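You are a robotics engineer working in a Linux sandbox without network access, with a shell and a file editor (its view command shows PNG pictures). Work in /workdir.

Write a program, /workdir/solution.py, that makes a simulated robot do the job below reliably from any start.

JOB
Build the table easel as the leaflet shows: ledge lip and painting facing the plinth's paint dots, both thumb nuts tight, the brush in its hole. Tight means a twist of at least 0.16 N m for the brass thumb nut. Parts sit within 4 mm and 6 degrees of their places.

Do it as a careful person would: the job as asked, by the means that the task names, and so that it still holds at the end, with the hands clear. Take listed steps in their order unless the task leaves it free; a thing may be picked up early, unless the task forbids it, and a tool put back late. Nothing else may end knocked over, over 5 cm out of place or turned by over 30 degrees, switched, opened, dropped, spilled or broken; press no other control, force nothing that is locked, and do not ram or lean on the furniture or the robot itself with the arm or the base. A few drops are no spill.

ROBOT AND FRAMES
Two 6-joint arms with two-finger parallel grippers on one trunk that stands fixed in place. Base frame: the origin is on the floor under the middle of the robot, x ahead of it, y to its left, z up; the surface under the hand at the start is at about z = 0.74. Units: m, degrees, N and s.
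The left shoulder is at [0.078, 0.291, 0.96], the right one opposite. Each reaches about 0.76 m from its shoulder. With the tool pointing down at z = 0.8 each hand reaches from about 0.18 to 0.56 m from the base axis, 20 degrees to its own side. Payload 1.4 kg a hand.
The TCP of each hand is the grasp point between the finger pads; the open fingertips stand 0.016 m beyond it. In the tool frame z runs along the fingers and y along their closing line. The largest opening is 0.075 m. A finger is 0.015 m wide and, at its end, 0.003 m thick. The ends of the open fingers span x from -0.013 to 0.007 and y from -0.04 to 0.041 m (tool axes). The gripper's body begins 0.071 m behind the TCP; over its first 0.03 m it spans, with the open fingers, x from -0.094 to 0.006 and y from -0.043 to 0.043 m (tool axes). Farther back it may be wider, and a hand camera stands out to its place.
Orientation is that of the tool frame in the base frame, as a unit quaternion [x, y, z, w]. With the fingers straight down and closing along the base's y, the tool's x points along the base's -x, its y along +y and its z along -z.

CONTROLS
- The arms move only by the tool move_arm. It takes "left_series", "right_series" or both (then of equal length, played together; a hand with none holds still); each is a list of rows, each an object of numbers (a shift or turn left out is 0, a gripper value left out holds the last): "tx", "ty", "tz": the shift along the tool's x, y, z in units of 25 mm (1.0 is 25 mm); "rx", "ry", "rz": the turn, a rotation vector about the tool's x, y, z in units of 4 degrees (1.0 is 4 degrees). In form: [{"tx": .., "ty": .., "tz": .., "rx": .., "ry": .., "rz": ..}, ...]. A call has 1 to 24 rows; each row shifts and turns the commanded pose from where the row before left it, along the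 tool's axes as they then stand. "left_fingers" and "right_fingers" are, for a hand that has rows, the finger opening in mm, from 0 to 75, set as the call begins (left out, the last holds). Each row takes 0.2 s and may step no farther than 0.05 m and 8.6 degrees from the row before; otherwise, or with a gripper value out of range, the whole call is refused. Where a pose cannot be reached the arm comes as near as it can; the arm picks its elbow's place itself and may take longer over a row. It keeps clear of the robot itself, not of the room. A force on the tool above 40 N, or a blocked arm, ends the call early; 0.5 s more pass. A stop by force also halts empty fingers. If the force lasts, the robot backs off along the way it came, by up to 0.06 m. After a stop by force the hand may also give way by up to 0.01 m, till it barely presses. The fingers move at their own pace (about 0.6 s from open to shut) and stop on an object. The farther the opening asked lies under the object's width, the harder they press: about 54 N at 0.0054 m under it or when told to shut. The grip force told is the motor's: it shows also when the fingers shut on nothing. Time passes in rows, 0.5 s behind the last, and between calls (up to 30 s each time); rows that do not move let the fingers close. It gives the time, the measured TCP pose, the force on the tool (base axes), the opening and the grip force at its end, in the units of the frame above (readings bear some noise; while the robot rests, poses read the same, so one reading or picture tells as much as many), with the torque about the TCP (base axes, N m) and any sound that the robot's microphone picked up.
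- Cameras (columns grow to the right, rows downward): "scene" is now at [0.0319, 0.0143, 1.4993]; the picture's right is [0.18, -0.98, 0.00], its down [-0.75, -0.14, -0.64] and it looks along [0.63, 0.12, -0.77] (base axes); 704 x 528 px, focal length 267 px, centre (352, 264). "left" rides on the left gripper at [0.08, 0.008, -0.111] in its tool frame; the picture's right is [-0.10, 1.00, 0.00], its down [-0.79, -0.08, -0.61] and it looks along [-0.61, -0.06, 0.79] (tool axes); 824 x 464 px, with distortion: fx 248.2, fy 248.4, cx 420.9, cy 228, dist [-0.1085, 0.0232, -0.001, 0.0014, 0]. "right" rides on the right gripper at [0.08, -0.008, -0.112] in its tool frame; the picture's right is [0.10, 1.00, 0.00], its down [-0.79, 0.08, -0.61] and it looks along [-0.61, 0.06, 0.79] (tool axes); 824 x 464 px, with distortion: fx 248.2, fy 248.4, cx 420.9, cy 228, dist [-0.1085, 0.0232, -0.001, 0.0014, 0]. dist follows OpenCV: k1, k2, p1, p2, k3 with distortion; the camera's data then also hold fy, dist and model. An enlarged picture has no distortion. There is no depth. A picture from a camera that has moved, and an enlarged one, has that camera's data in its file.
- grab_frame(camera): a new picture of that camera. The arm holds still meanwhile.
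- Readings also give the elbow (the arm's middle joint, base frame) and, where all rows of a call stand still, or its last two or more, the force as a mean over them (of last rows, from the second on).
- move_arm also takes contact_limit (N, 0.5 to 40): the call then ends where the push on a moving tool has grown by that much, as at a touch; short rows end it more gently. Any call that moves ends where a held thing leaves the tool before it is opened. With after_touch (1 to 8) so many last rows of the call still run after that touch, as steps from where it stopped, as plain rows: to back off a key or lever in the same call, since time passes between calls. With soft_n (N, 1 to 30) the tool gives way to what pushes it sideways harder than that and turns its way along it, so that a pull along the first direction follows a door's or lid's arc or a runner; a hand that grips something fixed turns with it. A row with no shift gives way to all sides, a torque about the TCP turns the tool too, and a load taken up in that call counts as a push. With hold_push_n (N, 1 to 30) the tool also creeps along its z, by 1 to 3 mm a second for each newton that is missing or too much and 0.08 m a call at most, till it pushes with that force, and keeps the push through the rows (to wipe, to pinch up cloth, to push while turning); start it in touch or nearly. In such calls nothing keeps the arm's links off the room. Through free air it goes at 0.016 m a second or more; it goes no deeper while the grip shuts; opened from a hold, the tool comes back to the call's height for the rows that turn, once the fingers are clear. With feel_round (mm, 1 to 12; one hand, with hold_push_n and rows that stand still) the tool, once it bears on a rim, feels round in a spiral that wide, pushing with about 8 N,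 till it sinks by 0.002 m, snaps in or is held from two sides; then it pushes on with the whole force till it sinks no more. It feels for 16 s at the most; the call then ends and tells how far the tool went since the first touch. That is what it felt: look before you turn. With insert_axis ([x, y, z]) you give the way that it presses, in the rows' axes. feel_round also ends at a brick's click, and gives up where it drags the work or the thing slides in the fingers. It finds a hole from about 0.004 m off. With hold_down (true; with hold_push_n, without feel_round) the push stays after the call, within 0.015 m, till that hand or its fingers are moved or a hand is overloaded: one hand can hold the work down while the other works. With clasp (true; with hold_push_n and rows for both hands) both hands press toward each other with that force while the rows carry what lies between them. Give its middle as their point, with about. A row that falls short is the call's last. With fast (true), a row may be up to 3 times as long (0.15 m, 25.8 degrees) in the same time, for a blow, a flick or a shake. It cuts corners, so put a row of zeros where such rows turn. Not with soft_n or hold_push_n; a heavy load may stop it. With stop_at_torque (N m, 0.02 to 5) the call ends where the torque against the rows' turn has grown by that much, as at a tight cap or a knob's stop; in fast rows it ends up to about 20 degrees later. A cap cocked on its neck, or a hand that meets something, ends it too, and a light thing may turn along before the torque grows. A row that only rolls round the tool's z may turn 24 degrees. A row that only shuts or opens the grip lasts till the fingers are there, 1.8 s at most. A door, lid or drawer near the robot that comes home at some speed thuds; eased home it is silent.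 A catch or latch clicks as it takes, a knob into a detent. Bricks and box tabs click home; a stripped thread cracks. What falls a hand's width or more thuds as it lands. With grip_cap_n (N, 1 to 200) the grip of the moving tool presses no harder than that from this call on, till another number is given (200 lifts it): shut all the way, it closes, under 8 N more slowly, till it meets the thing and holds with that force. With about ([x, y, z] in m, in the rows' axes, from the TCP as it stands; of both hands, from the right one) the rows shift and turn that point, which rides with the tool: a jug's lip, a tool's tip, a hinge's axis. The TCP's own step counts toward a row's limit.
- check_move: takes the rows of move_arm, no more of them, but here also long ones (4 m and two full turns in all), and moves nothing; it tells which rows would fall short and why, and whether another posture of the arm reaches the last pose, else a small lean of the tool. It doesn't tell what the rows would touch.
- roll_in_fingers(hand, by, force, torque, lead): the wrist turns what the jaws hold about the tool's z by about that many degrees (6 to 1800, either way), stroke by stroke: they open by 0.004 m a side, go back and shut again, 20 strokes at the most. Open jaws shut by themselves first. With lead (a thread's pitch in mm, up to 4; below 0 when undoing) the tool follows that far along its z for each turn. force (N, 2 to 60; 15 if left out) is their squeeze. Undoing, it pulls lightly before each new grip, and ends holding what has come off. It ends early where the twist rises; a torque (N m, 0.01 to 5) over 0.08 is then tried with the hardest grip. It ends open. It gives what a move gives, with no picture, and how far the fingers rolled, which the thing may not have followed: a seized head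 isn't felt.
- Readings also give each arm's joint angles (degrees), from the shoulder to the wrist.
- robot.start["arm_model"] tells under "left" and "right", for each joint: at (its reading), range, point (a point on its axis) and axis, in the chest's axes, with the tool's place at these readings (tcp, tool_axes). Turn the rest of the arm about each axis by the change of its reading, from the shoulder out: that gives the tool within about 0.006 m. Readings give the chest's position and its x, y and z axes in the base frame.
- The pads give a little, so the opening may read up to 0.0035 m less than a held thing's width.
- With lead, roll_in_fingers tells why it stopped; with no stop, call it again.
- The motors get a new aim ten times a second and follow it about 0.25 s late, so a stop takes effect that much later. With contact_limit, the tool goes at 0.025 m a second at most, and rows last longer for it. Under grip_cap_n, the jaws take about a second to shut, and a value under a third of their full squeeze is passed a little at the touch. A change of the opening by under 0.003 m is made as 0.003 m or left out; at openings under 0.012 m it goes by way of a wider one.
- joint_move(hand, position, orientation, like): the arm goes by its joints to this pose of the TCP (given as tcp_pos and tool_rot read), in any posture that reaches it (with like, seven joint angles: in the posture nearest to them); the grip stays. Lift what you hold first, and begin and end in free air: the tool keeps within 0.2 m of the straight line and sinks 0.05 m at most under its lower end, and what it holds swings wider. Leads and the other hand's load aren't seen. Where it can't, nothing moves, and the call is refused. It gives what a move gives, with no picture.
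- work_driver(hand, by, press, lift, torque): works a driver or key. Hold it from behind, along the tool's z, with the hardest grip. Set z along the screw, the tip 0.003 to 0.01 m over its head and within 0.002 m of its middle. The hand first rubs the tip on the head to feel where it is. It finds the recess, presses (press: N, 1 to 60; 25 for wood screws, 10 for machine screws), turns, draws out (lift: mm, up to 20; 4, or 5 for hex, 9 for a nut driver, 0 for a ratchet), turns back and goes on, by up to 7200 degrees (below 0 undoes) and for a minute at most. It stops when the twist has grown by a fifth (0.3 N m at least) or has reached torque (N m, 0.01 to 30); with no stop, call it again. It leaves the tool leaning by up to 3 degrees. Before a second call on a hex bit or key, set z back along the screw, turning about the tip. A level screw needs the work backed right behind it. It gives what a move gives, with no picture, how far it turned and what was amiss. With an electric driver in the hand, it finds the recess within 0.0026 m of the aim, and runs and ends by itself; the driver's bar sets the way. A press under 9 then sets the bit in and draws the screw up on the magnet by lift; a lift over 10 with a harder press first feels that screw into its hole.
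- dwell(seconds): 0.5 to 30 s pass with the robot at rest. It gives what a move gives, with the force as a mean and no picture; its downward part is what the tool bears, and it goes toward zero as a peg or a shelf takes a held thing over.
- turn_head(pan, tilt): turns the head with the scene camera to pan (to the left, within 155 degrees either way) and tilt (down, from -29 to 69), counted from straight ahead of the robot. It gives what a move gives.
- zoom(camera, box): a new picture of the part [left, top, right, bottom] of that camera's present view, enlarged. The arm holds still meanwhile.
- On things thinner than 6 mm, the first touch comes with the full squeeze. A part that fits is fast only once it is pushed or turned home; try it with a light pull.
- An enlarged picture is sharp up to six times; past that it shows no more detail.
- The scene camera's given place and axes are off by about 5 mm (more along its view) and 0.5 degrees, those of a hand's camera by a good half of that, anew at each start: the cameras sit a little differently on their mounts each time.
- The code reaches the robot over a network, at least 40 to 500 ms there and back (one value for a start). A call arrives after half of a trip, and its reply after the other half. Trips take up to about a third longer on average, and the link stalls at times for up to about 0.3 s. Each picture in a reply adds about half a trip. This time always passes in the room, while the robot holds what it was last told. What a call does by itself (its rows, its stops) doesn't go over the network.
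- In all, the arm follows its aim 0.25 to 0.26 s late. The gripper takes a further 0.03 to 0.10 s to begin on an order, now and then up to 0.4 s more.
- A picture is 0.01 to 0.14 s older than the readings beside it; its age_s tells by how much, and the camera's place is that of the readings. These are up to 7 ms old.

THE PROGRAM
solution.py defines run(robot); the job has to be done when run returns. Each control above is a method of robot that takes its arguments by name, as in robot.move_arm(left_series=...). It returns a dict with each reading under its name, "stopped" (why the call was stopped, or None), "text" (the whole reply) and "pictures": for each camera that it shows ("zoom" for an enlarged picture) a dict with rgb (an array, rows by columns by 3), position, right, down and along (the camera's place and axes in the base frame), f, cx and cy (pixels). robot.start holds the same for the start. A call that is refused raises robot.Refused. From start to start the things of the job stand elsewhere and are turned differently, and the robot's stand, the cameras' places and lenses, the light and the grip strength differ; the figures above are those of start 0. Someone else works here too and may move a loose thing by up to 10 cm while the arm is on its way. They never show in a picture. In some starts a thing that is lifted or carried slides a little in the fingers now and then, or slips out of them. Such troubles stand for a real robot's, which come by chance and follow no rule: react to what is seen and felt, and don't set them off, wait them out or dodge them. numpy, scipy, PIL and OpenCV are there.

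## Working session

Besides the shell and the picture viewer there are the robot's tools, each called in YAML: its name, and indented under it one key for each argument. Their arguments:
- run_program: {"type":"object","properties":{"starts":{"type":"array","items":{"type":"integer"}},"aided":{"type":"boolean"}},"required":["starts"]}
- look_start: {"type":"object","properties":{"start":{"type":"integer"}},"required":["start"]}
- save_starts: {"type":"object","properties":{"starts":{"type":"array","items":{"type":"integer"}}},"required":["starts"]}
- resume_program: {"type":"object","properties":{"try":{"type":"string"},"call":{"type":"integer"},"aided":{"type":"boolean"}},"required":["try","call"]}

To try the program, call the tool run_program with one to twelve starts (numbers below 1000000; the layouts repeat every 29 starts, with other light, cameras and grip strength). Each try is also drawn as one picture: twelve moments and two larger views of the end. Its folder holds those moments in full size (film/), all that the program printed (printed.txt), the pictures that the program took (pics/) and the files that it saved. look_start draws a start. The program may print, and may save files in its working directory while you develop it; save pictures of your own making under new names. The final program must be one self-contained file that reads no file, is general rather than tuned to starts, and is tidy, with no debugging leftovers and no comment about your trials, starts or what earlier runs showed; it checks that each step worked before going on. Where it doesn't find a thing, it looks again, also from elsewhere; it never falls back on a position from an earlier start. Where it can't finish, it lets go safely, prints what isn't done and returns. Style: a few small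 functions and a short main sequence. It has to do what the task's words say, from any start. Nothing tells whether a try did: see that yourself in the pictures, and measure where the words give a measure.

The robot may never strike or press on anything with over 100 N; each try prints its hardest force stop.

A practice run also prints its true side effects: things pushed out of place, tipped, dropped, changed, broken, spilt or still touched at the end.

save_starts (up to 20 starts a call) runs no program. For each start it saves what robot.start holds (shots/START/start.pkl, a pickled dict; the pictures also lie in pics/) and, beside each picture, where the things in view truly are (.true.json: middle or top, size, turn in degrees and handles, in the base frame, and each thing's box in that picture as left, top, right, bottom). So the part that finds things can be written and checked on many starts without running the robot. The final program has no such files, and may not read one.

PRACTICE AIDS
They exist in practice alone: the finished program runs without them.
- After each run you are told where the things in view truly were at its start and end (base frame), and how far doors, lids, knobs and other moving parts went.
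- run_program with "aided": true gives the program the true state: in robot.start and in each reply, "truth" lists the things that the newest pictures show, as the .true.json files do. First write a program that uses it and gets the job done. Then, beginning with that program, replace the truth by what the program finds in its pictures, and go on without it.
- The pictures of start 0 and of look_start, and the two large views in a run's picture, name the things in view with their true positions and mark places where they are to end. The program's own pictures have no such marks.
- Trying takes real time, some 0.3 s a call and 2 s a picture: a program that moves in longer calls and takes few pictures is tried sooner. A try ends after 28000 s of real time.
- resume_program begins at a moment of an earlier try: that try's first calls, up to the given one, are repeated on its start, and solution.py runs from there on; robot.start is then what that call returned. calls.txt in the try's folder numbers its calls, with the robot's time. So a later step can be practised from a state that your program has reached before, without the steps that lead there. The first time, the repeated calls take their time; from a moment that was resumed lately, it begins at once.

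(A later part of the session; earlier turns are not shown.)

```bash
cd /workdir; cat src/b_shapes.py src/c_vision.py
```

```text
# ---------------------------------------------------------------- shapes

def some(items, count):
    return items[np.linspace(0, len(items) - 1, min(count, len(items))).astype(int)]


def square(x, y, half_x, half_y=None):
    return np.array([[-1, -1], [1, -1], [1, 1], [-1, 1]]) * [half_x, half_y or half_x] + [x, y]


def circle(x, y, radius, corners=24):
    a = np.arange(corners) * 2 * np.pi / corners
    return np.c_[np.cos(a), np.sin(a)] * radius + [x, y]


def level(outline, *heights):
    return np.vstack([np.c_[outline, np.full(len(outline), z)] for z in heights])


def box(x, y, z):
    return np.array(list(itertools.product(x, y, z)), float)


class Shape:
    """Convex solids with points along their edges, and spots whose colour is known."""

    def __init__(self, spacing=3.0):
        self.spacing, self.solids, self.corners = spacing, [], np.zeros((0, 3))
        self.edges = np.zeros((0, 5, 3))  # point, direction, the normals of both faces, number of the feature
        self.features = 0
        self.spots, self.spot_colours = np.zeros((0, 2, 3)), np.zeros(0, int)  # point and normal

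    def _edge(self, a, b, normals):
        count = max(1, round(norm(b - a) / self.spacing))
        rows = [[a + (b - a) * (i + 0.5) / count, (b - a) / norm(b - a), *normals, [self.features] * 3]
                for i in range(count)]
        self.edges = np.concatenate([self.edges, rows])

    def paint(self, points, normal, colour):
        if colour:
            self.spots = np.concatenate([self.spots, [[p, normal] for p in points]])
            self.spot_colours = np.r_[self.spot_colours, [COLOURS.index(colour)] * len(points)]
        return self

    def solid(self, corners, colour=None):
        hull, self.features = ConvexHull(corners), self.features + 1
        normals = hull.equations[:, :3]
        self.solids.append(np.unique(hull.equations.round(5), axis=0))
        for i, (triangle, neighbours) in enumerate(zip(hull.simplices, hull.neighbors)):
            for k, j in enumerate(neighbours):
                if j > i and normals[i] @ normals[j] < 0.9999:
                    self._edge(*corners[np.delete(triangle, k)], normals[[i, j]])
            a, b, c = corners[triangle]
            count = int(norm(np.cross(b - a, c - a)) / (16 * self.spacing ** 2) + rng.random())
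            if count:
                self.paint(rng.dirichlet([2, 2, 2], count) @ [a, b, c], normals[i], colour)
        self.planes = np.vstack(self.solids)
        self.firsts = np.cumsum([0] + [len(s) for s in self.solids[:-1]])
        thinned = np.unique((self.edges[:, 0] / max(5, self.spacing)).round(), axis=0, return_index=True)[1]
        self.corners = np.vstack([self.corners, corners])
        self.points = np.vstack([some(self.corners, 80), self.edges[thinned, 0]])
        self.low, self.high = self.corners.min(0), self.corners.max(0)
        return self

    def mark(self, outline, z, colour='dark', facing=1):
        """A hole, groove or dot in a level face."""
        ring, normal = level(outline, z), np.array([0, 0, facing])
        self.features += 1
        for a, b in zip(ring, np.roll(ring, -1, 0)):
            self._edge(a, b, [normal, normal])
        keep = ~np.all((self.spots[:, 0] > ring.min(0) - 1) & (self.spots[:, 0] < ring.max(0) + 1), 1)
        self.spots, self.spot_colours = self.spots[keep], self.spot_colours[keep]
        inner = ring[::max(1, len(ring) // 4)]
        self.paint(ring.mean(0) + 0.35 * (inner - ring.mean(0)), normal, colour)
        return self

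    def distance(self, points):
        """About how far points lie outside the shape (below 0: inside)."""
        heights = points @ self.planes[:, :3].T + self.planes[:, 3]
        return np.maximum.reduceat(heights, self.firsts, -1).min(-1)

    def hides(self, eye, points, grow):
        """Whether the shape, grown a little, stands between the eye and each point."""
        here = points @ self.planes[:, :3].T + self.planes[:, 3] - grow
        there = self.planes[:, :3] @ eye + self.planes[:, 3] - grow
        crossing = here / (here - there + 1e-9)
        enters = np.maximum.reduceat(np.where(here > 0, np.where(there > 0, 2, crossing), 0), self.firsts, 1)
        leaves = np.minimum.reduceat(np.where((there > 0) & (here <= 0), crossing, 1), self.firsts, 1)
        return ((enters < leaves) & (leaves < 1)).any(1)


COLOURS = ['dark', 'wood', 'walnut', 'brass', 'green', 'red', 'board']
TABLE = 740.0
POST_X, POST_Y, BRUSH_HOLE = 25.0, 85.0, (-45.0, -85.0)


def plinth_shape():
    shape = Shape(4).solid(box((-70, 70), (-110, 110), (-25.5, 0)), 'wood').mark(circle(*BRUSH_HOLE, 6.65, 16), 0)
    for y in (-POST_Y, POST_Y):
        shape.mark(square(POST_X, y, 8.3), 0)
    for i, colour in enumerate(['red', 'green', None, None, None, None]):
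        shape.mark(circle(-43.5 - 2.3 * (i % 2), 76.7 - 21.7 * i, 7.9, 12), 0, colour)
    return shape


def bar_shape(x, half_height, hole, colour):
    shape = Shape().solid(box(x, (-108, 108), (0.4 - half_height, half_height)), colour)
    for y in (-POST_Y, POST_Y):
        shape.mark(hole + [0, y], half_height).mark(hole + [0, y], -half_height, facing=-1)
    return shape


def board_shape(x, y, *fittings):
    """A board whose middle lies at x, y from the canvas or brush that stands on it."""
    shape = Shape(6).solid(box((x - 160, x + 160), (y - 130, y + 130), (0.5, 8)), 'board')
    for corners in fittings:
        shape.solid(corners + [x, y, 0], 'wood')
    return shape


def lathe(shape, colour, *profile, corners=16):
    """Adds a round solid, given as pairs of height and radius."""
    return shape.solid(np.vstack([level(circle(0, 0, r, corners), z) for z, r in profile]), colour)


@functools.cache
def hand_shape(opening):
    """Fingers, body, motor and camera, in the tool frame."""
    shape = Shape(7)
    for side in (-1, 1):
        sections = [((-2, 6), 3, 16), ((-16, 7), 7, 0), ((-88, 7), 30, -58)]
        rings = [box(x, side * (opening / 2 + np.array([0, thick])), [z]) for x, thick, z in sections]
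        shape.solid(np.vstack(rings[:2])).solid(np.vstack(rings[1:]))
    wide = max(45, opening / 2 + 35)
    shape.solid(box((-94, 7), (-wide, wide), (-101, -58))).solid(level(circle(-44, 0, 35, 8), -200, -101))
    return shape.solid(box((-10, 90), (-14, 14), (-140, -126))).solid(box((79, 105), (-21, 21), (-140, -112)))


LINKS = [Shape(20).solid(box((-42, 42), (-48, 48), (-30, 300))),
         Shape(14).solid(np.vstack([box((-95, 40), (-42, 42), [-30]), box((-95, -25), (-38, 38), [275])])),
         Shape(14).solid(box((-36, 36), (-42, 42), (0, 105)))]
SHAPES = {
    'plinth': plinth_shape(),
    'upright': lathe(Shape().solid(np.vstack([level(square(0, 0, 6), -102.7, 81), level(square(0, 0, 8), -100.3, 78.6)]),
                                   'wood'), None, (81, 3), (102.5, 3), corners=12),
    'spacer': Shape(2).solid(level(square(0, 0, 14.85), -11.5, 12), 'walnut')
    .mark(square(0, 0, 8.6), 12).mark(square(0, 0, 8.6), -12, facing=-1),
    'ledge': bar_shape((-37.2, 16), 8, square(0, 0, 8.6), 'wood').mark(square(0, 0, 6.6, 66), 8, None)
    .solid(box((-37.5, -33.5), (-108, 108), (8, 12))),
    'canvas': Shape().solid(box((-6, 6), (-65, 65), (-50, 50))).paint(box([-6], (-18, 0, 18), (-8, 4)), [-1, 0, 0], 'red'),
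    'clamp bar': bar_shape((-16, 16), 8, square(0, 0, 8.6), 'walnut').mark(square(0, 0, 6.6, 66), -8, None, -1),
    'rail': bar_shape((-12, 12), 5, circle(0, 0, 3.65, 12), 'wood'),
    'nut': lathe(lathe(Shape(2), 'brass', (-2.5, 13.1), (-1.5, 13.65), (6.4, 13.65), (7.5, 13.1), corners=24),
                 'brass', (-7.5, 7.8), (-2.5, 7.8)).mark(circle(0, 0, 3.25, 16), 7.5),
    'brush': lathe(lathe(lathe(Shape(4), 'green', (-67.5, 6), (0, 5.8), (25.5, 5)), None, (25.5, 5), (43, 4.7)),
                   None, (43, 4.7), (52, 5), (67, 2)),
    'bar board': board_shape(-131, 0, box((-130, 87), (-60, -50), (8, 16)), box((-130, 87), (50, 60), (8, 16)),
                             box((116, 145), (-75, 75), (8, 22))),
    'upright board': board_shape(-120, 60, box((-100, 0), (-50, -40), (8, 16)), box((-100, 0), (50, 60), (8, 16)),
                                 box((100, 140), (-80, -40), (8, 30)), box((118, 122), (18, 22), (8, 18)),
                                 box((118, 122), (88, 92), (8, 18))),
    'room': Shape(500).solid(box((-400, 1200), (-1500, 1500), (-200, 0)))
    .solid(box((-900, 1200), (-900, -680), (0, 1000))),
    'deck': Shape(20).solid(box((-100, 157), (-460, 460), (800, 895))).solid(level(circle(65, 300, 70, 8), 895, 1010))
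    .solid(level(circle(65, -300, 70, 8), 895, 1010)),
    'leaflet': Shape(10).solid(np.vstack([box((-96, 96), (-210, 210), [2]), box([36], (-210, 210), [265])])),
}


# ---------------------------------------------------------------- pictures

def ramp(value, low, high):
    return np.clip((value - low) / (high - low), 0, 1)


def colour_maps(rgb):
    """How well each pixel agrees with each of the COLOURS."""
    r, g, b = np.moveaxis(np.log(cv2.GaussianBlur(rgb.astype(np.float32), (0, 0), 0.7) + 6), -1, 0)
    bright = np.exp(np.maximum(r, g))
    warm, yellow = r - g, g - b
    glare = 0.6 * ramp(np.exp(r), 245, 255)
    return [ramp(bright, 105, 55),
            np.maximum(glare, ramp(r - b, 0.02, 0.12) * ramp(warm, -0.08, -0.02) * ramp(warm, 0.4, 0.3)
                       * ramp(yellow, 0.8, 0.55) * ramp(bright, 55, 85)),
            ramp(warm, 0.14, 0.22) * ramp(warm, 0.8, 0.6) * ramp(yellow - warm, 0.15, 0.02) * ramp(bright, 20, 35),
            np.maximum(glare, ramp(yellow, 0.4, 0.7) * ramp(warm, -0.15, -0.05) * ramp(warm, 0.5, 0.38)
                       * ramp(bright, 45, 70)),
            ramp(warm, -0.3, -0.5) * ramp(yellow, 0.2, 0.4),
            ramp(warm, 0.5, 0.8) * ramp(yellow, 0.5, 0.3) * ramp(bright, 45, 70),
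            ramp(yellow, 0.05, -0.02) * ramp(abs(warm), 0.18, 0.1) * ramp(bright, 45, 70) * ramp(bright, 250, 230)]


class Lens:
    """Where points in a camera's frame fall in its picture."""

    def __init__(self, picture):
        self.focal = np.array([picture['f'], picture.get('fy', picture['f'])])
        self.centre, self.size = np.array([picture['cx'], picture['cy']]), np.array(picture['rgb'].shape[1::-1])
        self.distortion = picture.get('dist')

    def pixels(self, points):
        depth = np.maximum(points[..., 2], 1)
        x, y = points[..., 0] / depth, points[..., 1] / depth
        if self.distortion is not None:
            k1, k2, p1, p2 = self.distortion[:4]
            r = x * x + y * y
            gain = 1 + k1 * r + k2 * r * r
            x, y = x * gain + 2 * p1 * x * y + p2 * (r + 2 * x * x), y * gain + p1 * (r + 2 * y * y) + 2 * p2 * x * y
        return np.stack([x, y], -1) * self.focal + self.centre

    def holds(self, pixels, border=3):
        return ((pixels > border) & (pixels < self.size - 1 - border)).all(-1)

    def box(self, points):
        """A part of the picture that holds the points and shows them no finer than the shapes are modelled."""
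        pixels, scale = np.clip(self.pixels(points), 0, self.size), self.focal[0] / np.median(abs(points[:, 2]))
        low, high = pixels.min(0) - 8 - 10 * scale, pixels.max(0) + 8 + 10 * scale
        half = self.size / 2 * np.clip(max(*(high - low) / self.size, scale / 2.4), 1 / 6, 1)
        middle = np.clip((low + high) / 2, half, self.size - half)
        return np.r_[middle - half, middle + half].round().astype(int).tolist()


class View(Lens):
    """A picture, prepared for matching shapes against it. Poses here are in the camera's frame."""

    def __init__(self, picture, camera):
        super().__init__(picture)
        self.camera, rgb = camera, np.ascontiguousarray(picture['rgb'])
        self.lab = cv2.GaussianBlur(cv2.cvtColor(rgb, cv2.COLOR_RGB2LAB).astype(np.float32), (0, 0), 0.7)
        gx, gy = (cv2.Sobel(self.lab, -1, i, 1 - i, scale=1 / 8) for i in (1, 0))
        xx, yy, xy = (np.einsum('ijk,ijk->ij', a, b) for a, b in ((gx, gx), (gy, gy), (gx, gy)))
        strength = xx + yy + 6 ** 2
        self.maps = [np.dstack([(yy - xx) / strength, -2 * xy / strength, *colour_maps(rgb)])]
        for _ in range(5):
            self.maps.append(cv2.pyrDown(self.maps[-1]) * np.float32([1.5] * 2 + [1] * len(COLOURS)))

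    def sample(self, pixels, channel, blur=0):
        maps = self.maps[blur]
        x, y = (np.clip(pixels[..., i] / 2 ** blur + 0.5, 0, maps.shape[1 - i] - 1).astype(int) for i in (0, 1))
        return maps[y, x, channel] * self.holds(pixels, 0)

    def outline(self, edges, T):
        """Where the edge points fall, and which way the edges run there."""
        pixels = self.pixels(apply(T, edges[:, 0]))
        along = self.pixels(apply(T, edges[:, 0] + 0.1 * edges[:, 1])) - pixels
        return pixels, along / (norm(along, axis=-1, keepdims=True) + 1e-9)

    def colour_score(self, spots, colours, T, blur=0):
        seen, score = facing(spots[:, 0], spots[:, 1], T), 0
        found = self.sample(self.pixels(apply(T, spots[:, 0])), colours + 2, blur) * seen
        for colour in set(colours):
            own = colours == colour
            score = score + found[..., own].sum(-1) / (seen[..., own].sum(-1) + 0.1) / len(set(colours))
        return score

    def edge_score(self, edges, T, blur):
        (pixels, along), seen = self.outline(edges, T), showing(edges, T)
        x, y = along[..., 0], along[..., 1]
        agreement = self.sample(pixels, 0, blur) * (x * x - y * y) + self.sample(pixels, 1, blur) * 2 * x * y
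        return (agreement * seen).sum(-1) / (seen.sum(-1) + 1)

    def misses(self, edges, T, window):
        """How far each edge point lies off the nearest edge in the picture; how a twist or a swelling changes that."""
        pixels, along = self.outline(edges, T)
        across, steps = along[:, ::-1] * [1, -1], np.arange(-window - 1, window + 1.1, 0.5)
        swollen = edges[:, 0] + 0.01 * (edges[:, 2] + edges[:, 3]) * ((edges[:, 2] * edges[:, 3]).sum(1) < 0.9999)[:, None]
        nudged = self.pixels(np.vstack([apply(T @ twist(np.eye(6) * 0.01), edges[:, 0]), [apply(T, swollen)]]))
        slopes = ((nudged - pixels) * across).sum(-1).T / 0.01
        profile = 0
        for side in (-1, 0, 1):
            grid = np.float32((pixels + side * along)[:, None] + steps[:, None] * across[:, None])
            profile = profile + cv2.remap(self.lab, grid, None, cv2.INTER_CUBIC, borderMode=cv2.BORDER_REPLICATE) / 3
        contrast = norm(profile[:, 2:] - profile[:, :-2], axis=-1)
        before, here, after, steps = contrast[:, :-2], contrast[:, 1:-1], contrast[:, 2:], steps[2:-2]
        merit = here ** 0.5 * (here >= before) * (here > after) * (here > 2.5) / (1 + (steps / window) ** 2)
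        best = np.arange(len(edges)), merit.argmax(1)
        peak = steps[best[1]] + 0.25 * (before - after)[best] / ((before - 2 * here + after)[best] - 1e-6)
        return np.where(merit[best] > 0, peak, 99), slopes


def facing(points, normals, T):
    eye = inv(T)[..., :3, 3]
    return eye @ normals.T > (points * normals).sum(-1)


def showing(edges, T):
    """Edges that show: creases on a face toward the camera, and the outline of round bodies."""
    one, other = (facing(edges[:, 0], edges[:, i], T) for i in (2, 3))
    bend = (edges[:, 2] * edges[:, 3]).sum(-1)
    return (one ^ other) | one & other & ((bend < 0.8) | (bend > 0.9999))


def fit(view, shape, T, spread, in_sight):
    """Fits the shape near T. Gives its pose, that pose's covariance and a score from 0 to 1."""
    def visible(T):
        edges = shape.edges[showing(shape.edges, T)]
        return some(edges[in_sight(T, edges[:, 0])], 400)

    edges, middle, cloud = visible(T), np.zeros(6), spread
    if len(edges) < 15:
        return T, spread, 0
    slopes = view.misses(edges, T, 1)[1][:, :6]
    spots = some(np.flatnonzero(in_sight(T, shape.spots[:, 0])), 60)
    edges = some(shape.edges[in_sight(T, shape.edges[:, 0], False)], 600)
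    edges = some(edges[showing(edges, T @ twist(rng.multivariate_normal(middle, spread, 8))).any(0)], 130)
    for _ in range(14):
        width = np.sqrt(np.mean((slopes @ cloud * slopes).sum(1)))
        if width < 0.8:
            break
        blur, tries = int(np.clip(np.log2(width) - 0.3, 0, 5)), rng.multivariate_normal(middle, cloud, 200)
        poses = T @ twist(tries)
        scores = view.edge_score(edges, poses, blur) - 0.004 * (tries @ inv(spread) * tries).sum(1)
        scores += 0.5 * view.colour_score(shape.spots[spots], shape.spot_colours[spots], poses, max(blur - 1, 0))
        best = tries[np.argsort(-scores)[:16]]
        middle, cloud = best[:8].mean(0), 0.35 * cloud + 0.65 * np.cov(best.T)
    swelling = np.diag([0] * 6 + [np.hypot(0.1, 0.3 * T[2, 3] / view.focal[0]) ** -2])
    start, T, prior = T, T @ twist(middle), np.pad(inv(spread) / 4, (0, 1)) + swelling
    for window in (4, 3, 2, 1.5):
        edges = visible(T) if window > 2 else edges
        if len(edges) < 15:
            return T, spread, 0
        (misses, slopes), step, back = view.misses(edges, T, window), np.zeros(7), np.r_[untwist(inv(T) @ start), 0]
        for _ in range(4):
            weights = min(2, 100 / len(edges)) / (1 + ((misses - slopes @ step) / (window / 3)) ** 2) ** 2
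            information = slopes.T * weights @ slopes
            step = np.linalg.solve(information + prior, slopes.T @ (weights * misses) + prior @ back)
        T = T @ twist(step[:6])
    hits = abs(misses - slopes @ step) < 0.8
    expected = inv(np.linalg.cholesky(slopes.T @ slopes + 20 * prior))
    weakest = np.linalg.eigvalsh(expected @ (slopes.T * hits @ slopes + 20 * prior) @ expected.T)[0]
    features = edges[:, 4, 0].astype(int)
    share = np.average(hits, weights=np.bincount(features)[features] ** -0.5)
    return T, inv(information + swelling + 1e-5 * np.eye(7))[:6, :6], (2 * share + weakest) / 3
```

```bash
cd /workdir; cat src/d_world.py src/f_plan.py
```

```text
# ---------------------------------------------------------------- what is where

class Belief:
    """The small errors of every pose and calibration, estimated together as in a Kalman filter."""

    def __init__(self):
        self.x, self.P = np.zeros(0), np.zeros((0, 0))

    def claim(self, count):
        self.x, self.P = np.pad(self.x, (0, count)), np.pad(self.P, (0, count))
        return np.arange(len(self.x) - count, len(self.x))

    def fade(self, slots, keep, covariance):
        self.x[slots] *= keep
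        self.P[slots] *= keep
        self.P[:, slots] *= keep
        self.P[np.ix_(slots, slots)] += covariance

    def predict(self, camera, thing):
        """The thing's pose in the camera, and how it depends on the errors."""
        states = self.x + np.eye(len(self.x) + 1, len(self.x), -1) * 1e-3
        poses = inv(camera.pose(states)) @ thing.pose(states)
        return poses[0], untwist(inv(poses[0]) @ poses[1:]).T / 1e-3

    def update(self, camera, thing, seen, noise, fixed):
        """Takes in a sighting, unless it is too unlikely. The fixed errors stay as they are."""
        start = self.x.copy()
        for _ in range(3):
            expected, H = self.predict(camera, thing)
            surprise = untwist(inv(expected) @ seen) + H @ (self.x - start)
            weight = inv(H @ self.P @ H.T + noise)
            gain = self.P @ H.T @ weight
            gain[fixed] = 0
            self.x = start + gain @ surprise
        if surprise @ weight @ surprise > 45:
            self.x = start
            return False
        rest = np.eye(len(start)) - gain @ H
        self.P = rest @ self.P @ rest.T + gain @ noise @ gain.T
        return True


belief = Belief()


def spread(sigma, axes=UP):
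    """The covariance of a twist in the given axes, from its deviations along their parent's axes."""
    back = np.kron(np.eye(2), axes[:3, :3].T)
    return back * np.square(sigma) @ back.T


class Thing:
    """A part or a camera. It stands on the table or rides on a parent: an arm or the plinth."""

    def __init__(self, kind):
        self.kind, self.shape, self.slots = kind, SHAPES.get(kind), belief.claim(6)
        self.base, self.parent, self.seat, self.known = shift(450, 100, TABLE), None, None, False

    def own(self, state=None):
        return self.base @ twist((belief.x if state is None else state)[..., self.slots])

    def pose(self, state=None):
        return self.parent.pose(state) @ self.own(state) if self.parent else self.own(state)

    def put(self, T, sigma, parent=None):
        self.parent, self.base, self.known = parent, inv(parent.pose()) @ T if parent else T, True
        belief.fade(self.slots, 0, spread(sigma, self.base))
        return self

    def lose(self):
        self.put(self.pose(), np.zeros(6))
        self.known, self.seat = False, None

    def loosen(self, sigma):
        belief.fade(self.slots, 1, spread(sigma, self.base))


def sight_test(view, camera, shape, bodies):
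    """A test of whether points of the shape are in the picture and clear of the bodies (shapes with poses)."""
    camera = camera.pose()

    def in_sight(T, points, own=True):
        clear = view.holds(view.pixels(apply(T, points))) & (apply(T, points)[:, 2] > 10)
        for other, place, grow in [(shape, camera @ T, -0.3)] * own + bodies:
            there = inv(place) @ camera
            clear[clear] = ~other.hides(there[:3, 3], apply(there @ T, points[clear]), grow)
        return clear
    return in_sight


def guesses(view, shape, rest, centre, reach, bodies):
    """Likely poses, with scores, of a shape that lies as in rest but anywhere within reach of centre."""
    to_camera, radius = inv(view.camera.pose()), norm(shape.high - shape.low) / 2
    spots, colours = apply(rest, shape.spots[:, 0]), shape.spot_colours
    upward = np.flatnonzero(shape.spots[:, 1] @ rest[2, :3] > -0.5)
    main, key = np.bincount(colours[upward]).argmax(), colours[upward].min()
    keys = upward[colours[upward] == key]
    keys = keys[spots[keys, 2] > np.sort(spots[keys, 2])[-6:][0] - 1]
    grid = np.stack(np.meshgrid(*[np.arange(-reach, reach, 2.0) + c for c in centre[:2]], spots[keys, 2].mean()), -1)
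    grid = grid.reshape(-1, 3)
    grid = grid[view.sample(view.pixels(apply(to_camera, grid)), key + 2) > 0.3]
    around = view.pixels(apply(to_camera, grid[:, None] + level(circle(0, 0, 12 if key != main else 7, 8), 0)))
    edgy = np.hypot(view.sample(around, 0, 1), view.sample(around, 1, 1)).max(1) > 0.4
    grid = rng.permutation(grid[edgy & (view.sample(around, main + 2).mean(1) > 0.25)])[:3000]
    grid = grid[sight_test(view, view.camera, shape, bodies)(to_camera, grid, False)]
    if not len(grid):
        return []
    count = min(len(grid) * int(radius / 2), 20000)
    poses = (shift(*np.resize(grid, (count, 3)).T[:2]) @ turn('z', rng.uniform(0, 360, count))
             @ shift(*-spots[rng.choice(keys, count)].T[:2]) @ rest)
    edges = shape.edges[(shape.edges[:, 2:4] @ rest[2, :3]).max(1) > -0.5]
    edges = some(edges[showing(edges, to_camera @ some(poses, 6)).any(0)], 48)
    chosen = np.concatenate([some(upward[colours[upward] == c], 12) for c in set(colours[upward])])
    coarse = np.log2(view.focal[0] / np.median(apply(to_camera, grid)[:, 2]) * min(radius / 6, 6))
    for stage, step in enumerate((9, 4.5, 2, 0)):
        blur = int(np.clip(coarse - 0.6 * stage + 0.5, 0, 5))
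        scores = view.colour_score(shape.spots[chosen], colours[chosen], to_camera @ poses, max(blur - 2, 0))
        poses, scores = (a[np.argsort(-scores)[:1500]] for a in (poses, scores))
        scores = 0.5 * scores + view.edge_score(edges, to_camera @ poses, blur) - taken(view, shape, poses, bodies)
        order = np.argsort(-scores)
        cells = np.c_[poses[order, :2, 3] / max(8, radius / 4), poses[order, :2, :2].reshape(-1, 4) * 2].round()
        best = order[np.sort(np.unique(cells, axis=0, return_index=True)[1])[:20 - 5 * stage]]
        if not step:
            return list(zip(scores[best], poses[best]))
        poses = np.repeat(poses[best], 60, 0)
        jitter = rng.normal(0, step, (len(poses), 4)) * [1, 1, 0.5, min(60 / radius, 2)] * rng.random((len(poses), 1))
        poses[:, :3, :3] = (turn('z', jitter[:, 3]) @ poses)[:, :3, :3]
        poses[:, :3, 3] += jitter[:, :3]


def taken(view, shape, poses, bodies):
    """Whether what the picture shows at each pose belongs to a part that is known already."""
    eye, filled = view.camera.pose()[:3, 3], np.zeros(len(poses), bool)
    for other, T, _ in bodies:
        near = norm(poses[:, :3, 3] - T[:3, 3], axis=1) < norm(other.high) + 40
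        if other in PART_SHAPES and near.any():
            points = apply(poses[near], 0.7 * some(shape.edges, 9)[:, 0]).reshape(-1, 3)
            points += 30 * (points - eye) / norm(points - eye, axis=1, keepdims=True)
            covered = other.hides(apply(inv(T), eye[None])[0], apply(inv(T), points), 1)
            filled[near] |= covered.reshape(-1, 9).mean(1) > 0.7
    return filled


def sighting(view, thing, T, covariance, bodies):
    """Fits the thing near T, a pose in the camera. Gives a score from 0 to 1, the pose and its noise."""
    shape, in_sight = thing.shape, sight_test(view, view.camera, thing.shape, bodies)
    seen, noise, score = fit(view, shape, T, covariance, in_sight)
    shown = in_sight(seen, shape.spots[:, 0]) & facing(shape.spots[:, 0], shape.spots[:, 1], seen)
    if shown.sum() > 3:
        score = 0.75 * score + 0.25 * view.colour_score(shape.spots[shown], shape.spot_colours[shown], seen)
    size = norm(shape.high - shape.low)
    ray = np.r_[inv(seen)[:3, 3], 0, 0, 0] * (0.002 + 0.1 / size)
    return score, seen, noise + np.outer(ray, ray) + spread([0.1] * 3 + [0.03 + 12 / size] * 3)


def search(thing, views, centre, reach, bodies, enough=0.55):
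    """Looks for the thing within reach of centre, and puts it where it matches best. Gives the score."""
    def match(T, view, rest):
        camera = view.camera.pose()
        score, seen, noise = sighting(view, thing, inv(camera) @ T, spread([4, 4, 4, tip, tip, 3], T), bodies)
        edges = shape.edges[showing(shape.edges, seen)]
        shown = sight_test(view, view.camera, shape, bodies)(seen, edges[:, 0], False).mean()
        whole = view.holds(view.pixels(apply(seen, edges[:, 0]))).all()
        score *= min(1, 0.6 + 0.6 * shown) * (0.8 + 0.2 * whole) * ~taken(view, shape, camera @ seen[None], bodies)[0]
        return score, camera @ seen, view, rest, noise

    shape, (drop, tip) = thing.shape, WOBBLE.get(thing.kind, (5, 5))
    rests = [shift(z=TABLE + height) @ way for way, height in RESTS[thing.kind]]
    found = [(*guess, view, rest) for view in views for rest in rests
             for guess in guesses(view, shape, rest, centre, reach, bodies)]
    matches = [match(*guess[1:]) for guess in sorted(found, key=lambda guess: -guess[0])[:6]]
    if not matches:
        return 0
    _, T, view, rest, _ = max(matches, key=lambda m: m[0])
    matches += [match(T @ twin, view, rest) for twin in TWINS.get(thing.kind, [])]
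    score, T, view, rest, noise = max(matches, key=lambda m: m[0])
    if score > enough:
        thing.put(shift(*T[:2, 3]) @ turn('z', yaw(T @ inv(rest))) @ rest, [30, 30, drop, tip, tip, 10 * (thing.kind not in ROUND)])
        belief.update(view.camera, thing, inv(view.camera.pose()) @ T, noise, view.camera.slots)
    return score


RESTS = {'plinth': [(UP, 26)], 'canvas': [(UP, 58)], 'brush': [(UP, 75.5), (turn('x', 90), 8)], 'ledge': [(UP, 24)], 'clamp bar': [(UP, 24)],
         'rail': [(UP, 21)], 'upright': [(turn('x', 90), 24)], 'spacer': [(UP, 16)], 'nut': [(UP, 10)]}
WOBBLE = {'plinth': (0.01, 0.01), 'canvas': (1, 1), 'brush': (1, 1), 'spacer': (4, 10), 'nut': (4, 12), 'upright': (2, 0.7)}
TWINS = {'upright': [shift(z=-22) @ turn('y', 180), UP], 'ledge': [turn('z', 180), shift(-21) @ turn('z', 180)]}
ROUND = ('nut', 'brush')
PART_SHAPES = [SHAPES[kind] for kind in RESTS if kind != 'plinth']


# ---------------------------------------------------------------- planning

def clearance(moving, fixed, enough=20.0):
    """For each of a row of placings, how far the moving bodies keep from the fixed ones."""
    def inside(shape, poses, other):
        middle, radius = (shape.low + shape.high) / 2, norm(shape.high - shape.low) / 2
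        near = np.flatnonzero((gaps > -3) & (other.distance(apply(poses, middle[None])[:, 0]) < radius + enough))
        for rows in np.array_split(near, len(near) // 200 + 1):
            points = apply(poses[rows], shape.points)
            close = ((points > other.low - enough) & (points < other.high + enough)).all(-1)
            np.minimum.at(gaps, rows[np.nonzero(close)[0]], other.distance(points[close]))

    gaps = np.full(len(moving[0][1]), enough)
    for other, T in fixed:
        for shape, poses in moving[::-1]:
            if shape is not LINKS[0] or other is SHAPES['room']:
                inside(shape, inv(T) @ poses, other)
                if other.spacing < 20:
                    inside(other, inv(poses) @ T, shape)
    return gaps


def route(arm, goal, fixed):
    """Corners, in joint angles, of a way to goal on which the arm and what it holds keep clear."""
    def gaps(q):
        bodies = arm.bodies(q)
        if arm.held:
            bodies.append((arm.held.shape, bodies[-1][1] @ inv(arm.pose()) @ arm.held.pose()))
        return clearance(bodies, fixed, 30.0)

    def lack(corners):
        q = np.vstack([np.linspace(a, b, int(abs(b - a).max() / 2.5) + 2) for a, b in zip(corners, corners[1:])])
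        from_ends = [np.abs(q - end).max(1) for end in (arm.q, goal)]
        wanted = np.minimum(25, np.minimum(*[gap - 1 + 0.6 * far for gap, far in zip(at_ends, from_ends)]))
        return np.maximum(wanted - gaps(q), 0).max()

    at_ends, ways = gaps(np.array([arm.q, goal])), [np.array([arm.q, goal])]
    for size in np.linspace(5, 60, 90):
        lifts = size * (rng.normal([0, -0.5, -0.2, 0.3, 0, 0], [0.3, 0.4, 0.5, 0.5, 0.3, 0.3], (2, 6)))
        drawn = rng.uniform(0, 0.4, (2, 1)) * (goal - arm.q) * [[1], [-1]]
        vias = np.clip([arm.q, goal] + lifts + drawn, LIMITS[0] + [8, 45, 35, 5, 12, 5], LIMITS[1] - 10)
        ways.append(np.vstack([arm.q, vias, goal]))
    ways.sort(key=lambda way: np.abs(np.diff(way, axis=0)).max(1).sum())
    lacks = []
    for way in ways:
        lacks.append(lack(way))
        if lacks[-1] == 0:
            break
    if min(lacks) > 14:
        raise NoWay(f'no free way for the {arm.name} arm')
    return ways[np.argmin(lacks)][1:]


class Grasps:
    """The ways to hold a part: tool poses in its frame, with a cost each. Fingers that are set askew turn the part."""

    def __init__(self, kind, width, points, headings, tilts, skews=(0,), shies=(8,)):
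        self.width, self.opening = width, min(75, width + 20)
        rows = list(itertools.product(enumerate(points), headings, tilts, shies))
        held = np.array([shift(*p) @ pointing(heading, tilt)[0] @ shift(z=-shy) for (_, p), heading, tilt, shy in rows])
        cost = np.array([0.3 * rank + abs(tilt) / 90 + (shy - shies[0]) / 3 for (rank, _), _, tilt, shy in rows])
        fits = clearance([(hand_shape(self.opening), held)], [(SHAPES[kind], UP)]) > 4
        self.held, self.skew = np.tile(held[fits], (len(skews), 1, 1)), np.repeat(skews, fits.sum())
        self.taken, self.cost = self.held.copy(), np.tile(cost[fits], len(skews)) + abs(self.skew) / 6
        self.taken[:, :3, :3] = (turn('z', self.skew) @ self.held)[:, :3, :3]
        lying = RESTS[kind][-1][0]
        lowest = apply(lying @ self.held, hand_shape(width).corners)[..., 2].min(1)
        self.undercut = np.maximum(0, apply(lying, SHAPES[kind].corners)[:, 2].min() - lowest)


ALL_ROUND, SQUARE, ALONG = range(0, 360, 15), range(0, 360, 90), (-90, 90)
OFFSETS = (0, 15, -15, 30, -30)
GRASPS = {
    'upright': Grasps('upright', 16, [(0, 0, z) for z in (20, 35, 0, -20)], SQUARE, range(40, 101, 5), shies=(4, 11)),
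    'spacer': Grasps('spacer', 30, [(0, 0, 1), (0, 0, 5)], SQUARE, range(-40, 61, 5), (0, 15, -15, 30, -30)),
    'ledge': Grasps('ledge', 54, [(-10.6, y, 2) for y in OFFSETS], ALONG, range(-40, 51, 5)),
    'clamp bar': Grasps('clamp bar', 32, [(0, y, 1) for y in OFFSETS], ALONG, range(-40, 51, 5), shies=(8, 11)),
    'rail': Grasps('rail', 24, [(0, y, 1) for y in OFFSETS], ALONG, range(-40, 51, 5), shies=(8, 12.5)),
    'canvas': Grasps('canvas', 12, [(0, y, 30) for y in (0, 20, -20, 40, -40)], ALONG, range(-40, 91, 10),
                     (0, 8, -8, 16, -16, 24, -24)),
    'nut': Grasps('nut', 28, [(0, 0, 2.5)], ALL_ROUND, range(-30, 56, 5), shies=(10, 13)),
    'brush': Grasps('brush', 12, [(0, 0, 10), (0, 0, -10)], ALL_ROUND, range(20, 91, 10), shies=(4, 11.5)),
}


def backed_off(T, distance=45.0):
    """Tool poses drawn back and up."""
    way = [0, 0, 1] - T[..., :3, 2]
    return shift(*np.moveaxis(distance * way / norm(way, axis=-1, keepdims=True), -1, 0)) @ T


def strain(arm, stages, opening, fixed, wanted=True, spare=0):
    """The cost of standing at a series of stages, each a row of tool poses: infinite where the arm cannot."""
    solved = [arm.solve(T) for T in stages]
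    room = np.min([room for _, room in solved], 0)
    cost = np.where((room > 2 + spare) & wanted, np.maximum(0, 12 - room) ** 2 / 60, np.inf)
    for q, _ in solved:
        left = np.isfinite(cost)
        if left.any():
            gaps = clearance(arm.bodies(q[left], opening), fixed, 8.0)
            cost[left] += np.where(gaps > 0.5 + spare, np.maximum(0, 5 - gaps) ** 2 / 15, np.inf)
    return cost


def pick_costs(arm, kind, T, fixed):
    """For each grasp, the cost of taking up or setting down a part that lies at T."""
    grasps = GRASPS[kind]
    tools = T @ grasps.taken
    stages = [tools, backed_off(tools), backed_off(tools, 20), shift(z=35) @ tools]
    return grasps.cost + strain(arm, stages, grasps.opening, fixed)


def place_costs(arm, kind, seat, held, fixed, spare=0):
    """For each tool pose in the part, the best way to lower it to its seat: cost, turn and height of letting go."""
    fitting = FITTINGS[kind]
    tools, back = np.unique(products(fitting.turns, held).round(3) + 0, axis=0, return_inverse=True)
    cost, lowest, going = np.zeros(len(tools)), np.full(len(tools), np.inf), np.ones(len(tools), bool)
    for height in np.linspace(fitting.depth + 15, 0, int(fitting.depth / 12) + 3):
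        here = strain(arm, [shift(z=height) @ seat @ tools], GRASPS[kind].width + 10, fixed, going, spare)
        going &= np.isfinite(here)
        cost[going], lowest[going] = np.maximum(cost, here)[going], height
    cost = np.where(lowest <= fitting.slide, cost + lowest / 25 + 3 * (lowest > 78), np.inf)
    back = back.reshape(len(fitting.turns), -1)
    best = cost[back].argmin(0)
    chosen = back[best, np.arange(len(held))]
    return cost[chosen], fitting.turns[best], lowest[chosen]


class Fitting:
    """How a part goes in, at places and a height on the plinth. Above its seat it comes clear of everything at
    depth, and meets a rim at each of the mouths. It may be left to slide the last part of the way."""

    def __init__(self, places, height, depth, mouths, slide, symmetry):
        self.seats, self.depth, self.mouths, self.slide = [shift(*p, height) for p in places], depth, mouths, slide
        self.turns = turn('z', np.arange(symmetry) * 360 / symmetry)


POSTS, MIDDLE = [(POST_X, POST_Y), (POST_X, -POST_Y)], [(POST_X, 0)]
FITTINGS = {'upright': Fitting(POSTS, 83, 20, [20], 0, 4), 'spacer': Fitting(POSTS, 12, 186, [164], 110, 4),
            'ledge': Fitting(MIDDLE, 32, 162, [140], 100, 1), 'canvas': Fitting(MIDDLE, 82, 12, [8], 0, 1),
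            'clamp bar': Fitting(MIDDLE, 135, 58, [37, 5], 0, 2), 'rail': Fitting(MIDDLE, 165, 26, [26], 0, 2),
            'nut': Fitting(POSTS, 185, 9, [9], 0, 24), 'brush': Fitting([BRUSH_HOLE], 47.5, 20, [20], 0, 24)}
```

```bash
cd /workdir; cat src/g_bench.py src/h_skills.py
```

```text
# ---------------------------------------------------------------- looking

PARTS = ['canvas', 'brush', 'clamp bar', 'ledge', 'rail', 'upright', 'upright', 'spacer', 'spacer', 'nut', 'nut']
PARK = {'left': shift(280, 480, 1120) @ pointing(35, 65)[0], 'right': shift(300, -360, 1120) @ pointing(-10, 65)[0]}
NUDGED = np.array([1.0, 1.0, 0, 0, 0, 0.4])
WHOLE_TABLE = (480, 50)


def flat(T, height):
    return shift(T[0, 3], T[1, 3], height) @ turn('z', yaw(T))


class Bench:
    """The robot, the things before it, and the ways of looking at them."""

    def __init__(self, robot):
        self.robot, self.arms = robot, [Arm(robot, 'left'), Arm(robot, 'right')]
        self.lenses = {name: Lens(picture) for name, picture in robot.start['pictures'].items()}
        self.head = Thing('scene').put(camera_pose(robot.start['pictures']['scene']), [5, 5, 8, 0.5, 0.5, 0.5])
        self.plinth, self.room, self.parts = Thing('plinth'), Thing('room'), [Thing(kind) for kind in PARTS]
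        self.things = [self.plinth, Thing('deck').put(UP, np.zeros(6))] + self.parts

    def other(self, arm):
        return self.arms[arm is self.arms[0]]

    def bodies(self, *but):
        """The shapes and poses of all that is known, but for the given things and arms."""
        things = [(t.shape, t.pose()) for t in self.things if t.known and t not in but]
        return things + [body for arm in self.arms if arm not in but for body in arm.bodies(arm.q)]

    def screens(self, thing):
        """What may hide the thing from a camera, each with a margin."""
        return [(shape, T, 12 if shape in LINKS else 1 if shape in SHAPES.values() else 2.5)
                for shape, T in self.bodies(thing) if shape is not SHAPES['room']]

    def look(self, camera, *things, points=None):
        """A new picture, enlarged to show the things or the points."""
        if things:
            points = np.vstack([apply(thing.pose(), thing.shape.points) for thing in things])
        if points is None:
            picture = self.robot.grab_frame(camera=camera.kind)['pictures'][camera.kind]
        else:
            box = self.lenses[camera.kind].box(apply(inv(camera.pose()), points))
            picture = self.robot.zoom(camera=camera.kind, box=box)['pictures']['zoom']
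        arm = camera.parent
        if arm:
            arm.note(joint_angles(arm.side, inv(arm.shoulder) @ camera_pose(picture) @ inv(arm.mount)))
        return View(picture, camera)

    def observe(self, thing, view, enough=0.5, tries=2):
        """Corrects the belief by where the thing shows in the view. Only the plinth calibrates the robot."""
        robot = np.concatenate([self.head.slots] + [np.r_[arm.slots[:15], arm.camera.slots] for arm in self.arms])
        expected, H = belief.predict(view.camera, thing)
        doubt, screens, best = H @ belief.P @ H.T + spread([0.3] * 6), self.screens(thing), (0,)
        for _ in range(tries):
            best = max(best, sighting(view, thing, expected, doubt, screens), key=lambda seen: seen[0])
            if best[0] > enough + 0.25:
                break
        return best[0] > enough and belief.update(view.camera, thing, *best[1:], [] if thing is self.plinth else robot)

    def see(self, thing, camera):
        return self.observe(thing, self.look(camera, thing))

    def go(self, arm, q):
        arm.follow(route(arm, q, self.bodies(arm, arm.held)), 24 if arm.held else 36)

    def park(self, *arms):
        for arm in arms:
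            q = arm.solve(PARK[arm.name])[0]
            if abs(q - arm.q).max() > 8:
                self.go(arm, q)

    def tiles(self):
        return [self.look(self.head, points=box((170, 790), (y - 240, y + 240), [TABLE + 20]))
                for y in (-340, -80, 180, 460)]

    def find(self, things, views):
        for thing in things:
            search(thing, views, WHOLE_TABLE, 620, self.screens(thing), 0.6)

    def lookouts(self, last):
        """Ever more pictures, each with the middle and reach of what it shows: near the last place first."""
        for arm in self.arms:
            if norm(arm.pose()[:3, 3] - last) < 130 and not arm.held:
                yield [self.look(arm.camera)], last, 130
        self.park(*self.arms)
        yield [self.look(self.head, points=box((-150, 150), (-150, 150), [0]) + [*last[:2], TABLE + 20])], last, 170
        yield self.tiles(), WHOLE_TABLE, 620
        regions = box((360, 600), self.plinth.pose()[1, 3] + np.array([-440, -220, 0, 220, 440]), [TABLE + 18])
        for middle in sorted(regions, key=lambda middle: norm(middle - last)):
            arm = self.arms[int(middle[1] < 0)]
            self.park(self.other(arm))
            if not arm.held and self.watch(arm, middle + box(*[np.linspace(-110, 110, 5)] * 2, [0]), steep=0.95):
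                yield [self.look(arm.camera)], middle, 200

    def locate(self, thing):
        """Looks for a thing that is not where it was thought to be."""
        for views, middle, reach in self.lookouts(thing.pose()[:3, 3]):
            if search(thing, views, middle, reach, self.screens(thing), 0.64) > 0.64:
                return thing
        raise Trouble(f'the {thing.kind} was not found')

    def mind_plinth(self):
        """Checks where the plinth stands, since it is loose on the table."""
        self.plinth.loosen(NUDGED)
        if not self.see(self.plinth, self.head):
            self.park(*self.arms)
            self.plinth.loosen(6 * NUDGED)
            if not self.see(self.plinth, self.head):
                self.locate(self.plinth)

    def survey(self):
        """Finds the plinth, the parts and what else stands on the table."""
        self.park(*self.arms)
        views = self.tiles()
        self.find([self.plinth], views)
        if not self.plinth.known:
            self.locate(self.plinth)
        self.plinth.put(flat(self.plinth.pose(), TABLE + 26), [20, 20, 0, 0, 0, 3])
        self.see(self.plinth, self.head)
        self.things.append(self.room.put(flat(self.plinth.pose(), TABLE), np.zeros(6)))
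        self.find(self.parts[:7], views)
        whole, (canvas, brush) = self.look(self.head), self.parts[:2]
        for kind, anchor, sigma in (('bar board', canvas, (4, 4, 2)), ('upright board', brush, (4, 4, 5)),
                                    ('leaflet', self.plinth, (25, 40, 8))):
            if anchor.known:
                T = flat(anchor.pose(), TABLE) @ shift(295 * (kind == 'leaflet'))
                T[:3, :3] = (anchor if anchor is canvas else self.plinth).pose()[:3, :3]
                self.things.append(Thing(kind).put(flat(T, TABLE), [*sigma[:2], 0, 0, 0, sigma[2]]))
                self.observe(self.things[-1], whole, 0.45, 4)
        self.find(self.parts[7:], views)

    def viewpoints(self, arm, points, bodies):
        """Joint angles from which the hand's camera faces the points, its place there, and the share of them it sees."""
        azimuth, slope, far, roll, up, aside = rng.uniform([0, 105, 170, 0, 14, -25], [360, 170, 420, 360, 28, 25], (5000, 6)).T
        cameras = (shift(*points.mean(0)) @ turn('z', azimuth) @ turn('y', slope) @ shift(z=-far)
                   @ turn('z', roll) @ turn('x', -up) @ turn('y', aside))
        q, room = arm.solve(cameras @ inv(arm.mount))
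        usable = np.flatnonzero(room > 8)[:300]
        usable = usable[clearance(arm.bodies(q[usable]), bodies, 50.0) > 45]
        q, cameras, lens = q[usable], cameras[usable], self.lenses[arm.name]
        pixels = lens.pixels(apply(inv(cameras), points))
        seen = lens.holds(pixels, 10) & (pixels[..., 1] < 0.42 * lens.size[1])
        for shape, T in bodies:
            for i, point in enumerate(apply(inv(T), points)):
                seen[:, i] &= ~shape.hides(point, apply(inv(T), cameras[:, :3, 3]), 8 * (shape in LINKS))
        return q, cameras[:, :3, 3], seen.mean(1)

    def watch(self, arm, points, across=None, coming=(), steep=0.6):
        """Brings the free hand to where it sees the points, if possible across the line of sight of another eye.
        It keeps away from bodies that are still coming."""
        q, eyes, share = self.viewpoints(arm, points, self.bodies(arm) + list(coming))
        rays = eyes - points.mean(0)
        far = norm(rays, axis=1)
        costs = -3 * share + far / 500 + abs(q - arm.q).max(1) / 300 + abs(rays[:, 2] / far - steep)
        if across is not None:
            other = across - points.mean(0)
            costs += 1.5 * (rays @ other / far / norm(other)) ** 2
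        for joints in q[np.argsort(costs)[:4]]:
            with contextlib.suppress(NoWay):
                self.go(arm, joints)
                return True
        return False

    def calibrate(self, arm):
        """Learns the arm's errors from pictures of the plinth, taken in postures far apart from each other."""
        self.mind_plinth()
        arm.forget()
        arm.fingers(75)
        q, _, share = self.viewpoints(arm, apply(self.plinth.pose(), level(square(0, 0, 50, 85), 3)), self.bodies(arm))
        q = q[share >= min(np.median(share), 0.75)]
        chosen = list(q[np.argsort(abs(q[:, 5]))[:1]])
        while len(chosen) < min(8, len(q)):
            chosen.append(q[norm((q[:, None] - chosen) * [1, 1, 1, 1, 1, 0.4], axis=-1).min(1).argmax()])
        good = 0
        for joints in sorted(chosen, key=lambda joints: joints[5]):
            with contextlib.suppress(NoWay):
                self.go(arm, joints)
                good += self.observe(self.plinth, self.look(arm.camera), 0.6, 10)
        self.park(arm)
        if good < 4 or not self.see(self.plinth, self.head):
            raise Trouble(f'the {arm.name} hand could not be calibrated')


# ---------------------------------------------------------------- taking up and setting down

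IN_HAND = np.array([1.5, 0.4, 1.5, 0.8, 1.5, 0.8])  # how a part may lie when it is gripped, in the tool's axes
SLID = np.array([5, 0.3, 5, 0.6, 7, 0.6])  # and how it may slide in the fingers later
WORK_X = 365.0  # the plinth is drawn this near, to bring the whole easel within reach
TABLE_FRONT = -235.0  # from where the plinth first stood


def room_for(shape, way, margin):
    low, high = np.sort(apply(way, shape.corners), 0)[[0, -1]] + [[-margin], [margin]]
    return Shape(12).solid(box((low[0], high[0]), (low[1], high[1]), (3, 60)))


class Handler(Bench):
    def choose(self, thing, seat=None, T=None):
        """The cost, arm and grasp that are best for taking the thing from where it lies, or from T, to a seat."""
        plans, fixed = [], self.bodies(thing, *self.arms)
        for arm in self.arms:
            costs = pick_costs(arm, thing.kind, thing.pose() if T is None else T, fixed)
            usable = np.flatnonzero(np.isfinite(costs))
            if seat is None:
                costs += GRASPS[thing.kind].undercut
            elif len(usable):
                held = GRASPS[thing.kind].held[usable]
                costs[usable] += place_costs(arm, thing.kind, self.plinth.pose() @ seat, held, fixed)[0]
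            plans.append((costs.min(), arm, costs.argmin()))
        return min(plans, key=lambda plan: plan[0])

    def pick(self, thing, seat=None):
        """Takes the thing up, if possible in a way that suits the seat. Gives the arm that holds it."""
        cost, arm, grasp = self.choose(thing, seat)
        if np.isinf(cost):
            cost, arm, grasp = self.choose(thing)
        if np.isinf(cost):
            self.make_room(thing)
            return self.pick(thing, seat)
        grasps = GRASPS[thing.kind]
        self.park(self.other(arm))
        arm.fingers(grasps.opening)
        self.go(arm, arm.joints(backed_off(thing.pose() @ grasps.taken[grasp])))
        thing.loosen(2 * NUDGED)
        for distance in (20, 0):
            if not self.see(thing, arm.camera):
                thing.lose()
                self.locate(thing)
                raise Trouble(f'the {thing.kind} was not where it had been')
            tool = backed_off(thing.pose() @ grasps.taken[grasp], distance)
            arm.line(tool, 8)
        arm.settle(tool, 2, [1, 1, 1])
        arm.fingers(0, 10.0 if grasps.skew[grasp] else 200.0)
        if not -4 < arm.width() - grasps.width < 4 + abs(grasps.skew[grasp]) / 2:
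            arm.fingers(grasps.opening)
            thing.loosen(10 * NUDGED)
            raise Trouble(f'the {thing.kind} was not gripped')
        lying = inv(arm.pose()) @ thing.pose() @ grasps.taken[grasp]
        arm.held = thing.put(arm.pose() @ shift(lying[0, 3], 0, lying[2, 3]) @ inv(grasps.held[grasp]), IN_HAND, arm)
        arm.line(shift(z=35) @ arm.pose(), 6)
        if grasps.skew[grasp]:
            arm.fingers(0)
        self.check_grip(arm)
        return arm

    def make_room(self, thing):
        """Moves away the loose part that keeps the hands from the thing."""
        for other in self.parts:
            if other.known and other.seat is None and 0 < norm((other.pose() - thing.pose())[:3, 3]) < 200:
                other.known = False
                helps = np.isfinite(self.choose(thing)[0])
                other.known = True
                if helps and np.isfinite(self.choose(other)[0]):
                    return self.set_down(self.pick(other), keep_free=[(room_for(thing.shape, UP, 70), thing.pose())])
        thing.lose()
        raise Trouble(f'the {thing.kind} is out of reach')

    def holds(self, arm):
        return arm.held is not None and arm.grips(GRASPS[arm.held.kind].width)

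    def check_grip(self, arm):
        """Looks at how the part lies in the fingers, and feels whether it is still there."""
        if not self.holds(arm):
            raise Trouble(f'the {arm.held.kind} slipped out of the fingers')
        view = self.look(arm.camera, arm.held)
        for size in (0.2, 1, 2):
            arm.held.loosen(size * SLID)
            if self.observe(arm.held, view):
                break

    def release(self, arm):
        thing = arm.held
        arm.relax()
        arm.fingers(GRASPS[thing.kind].width + 14)
        arm.held = None
        return thing.put(thing.pose(), [2, 2, 2, 1, 1, 3])

    def withdraw(self, arm):
        """Draws the empty hand back by the freest way."""
        T = arm.pose()
        ways = np.array([backed_off(T, 50), T @ shift(z=-50), shift(z=50) @ T])
        stages = [T @ twist(part * untwist(inv(T) @ ways)) for part in (0.4, 0.7, 1)]
        solved = [arm.solve(stage) for stage in stages]
        merit = sum(clearance(arm.bodies(q), self.bodies(arm), 6.0) + np.minimum(room, 0) * 3 for q, room in solved)
        q, room = arm.solve(between(T, ways[merit.argmax()], 8))
        if room[0] > -2:
            arm.follow(q[np.cumprod(room > -2, dtype=bool)], 8)

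    def free_spots(self, thing, fixed):
        """Poses in which the thing would lie on the table or on a board, with room around it."""
        way = RESTS[thing.kind][-1][0]
        low, high = np.sort(apply(way, thing.shape.corners), 0)[[0, -1]]
        x, y, angle = rng.uniform([200, -450, 0], [600, 650, 360], (1500, 3)).T
        spots = shift(x, y, TABLE + rng.choice([0, 8], len(x))) @ turn('z', angle)
        below = apply(spots, box((low[0] - 8, high[0] + 8), (low[1] - 8, high[1] + 8), [-3]))
        borne = np.any([(shape.distance(apply(inv(T), below)) < 0).all(1) for shape, T in fixed], 0)
        spots = spots[borne & (below[..., 0].min(1) > self.room.pose()[0, 3] + TABLE_FRONT + 15)]
        return spots[clearance([(room_for(thing.shape, way, 18), spots)], fixed, 2.0) > 0] @ shift(z=-low[2]) @ way

    def set_down(self, arm, seat=None, keep_free=()):
        """Lays the held part on a free spot, if possible one from which it can be taken to its seat."""
        thing, fixed = arm.held, self.bodies(arm.held, *self.arms)
        spots = self.free_spots(thing, fixed + list(keep_free))
        tools = spots @ inv(thing.own())
        gaps = np.maximum(0, 1.5 + apply(spots, thing.shape.corners)[..., 2].min(1)
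                          - apply(tools, hand_shape(GRASPS[thing.kind].width).corners)[..., 2].min(1))
        tools = shift(z=gaps) @ tools
        costs = strain(arm, [tools, backed_off(tools), shift(z=35) @ tools], GRASPS[thing.kind].width + 14, fixed)
        costs += norm(spots[:, :2, 3] - [WORK_X, self.plinth.pose()[1, 3]], axis=1) / 100
        ranked = np.argsort(costs)[:min(25, np.isfinite(costs).sum())]
        if not len(ranked):
            raise Trouble(f'there is no room to set the {thing.kind} down')
        best = next((i for i in ranked if seat is None or np.isfinite(self.choose(thing, seat, spots[i])[0])), ranked[0])
        spot = spots[best]
        self.park(self.other(arm))
        self.go(arm, arm.joints(shift(z=35) @ tools[best]))
        self.check_grip(arm)
        arm.line(shift(z=gaps[best] - 4) @ spot @ inv(thing.own()), 4)
        self.release(arm).put(shift(*thing.pose()[:2, 3] - spot[:2, 3]) @ spot, [2, 2, 2, 1, 1, 3])
        self.withdraw(arm)

    def recover(self):
        """Frees the hands after a step that did not work."""
        for arm in self.arms:
            if self.holds(arm):
                self.set_down(arm)
            elif arm.held:
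                self.release(arm).lose()
            elif arm.opening < 35 and arm.reply[arm.name + '_grip_force'] > 3:
                arm.fingers(arm.opening + 14)
            if clearance(arm.bodies(arm.q[None]), self.bodies(arm))[0] < 12:
                self.withdraw(arm)
```

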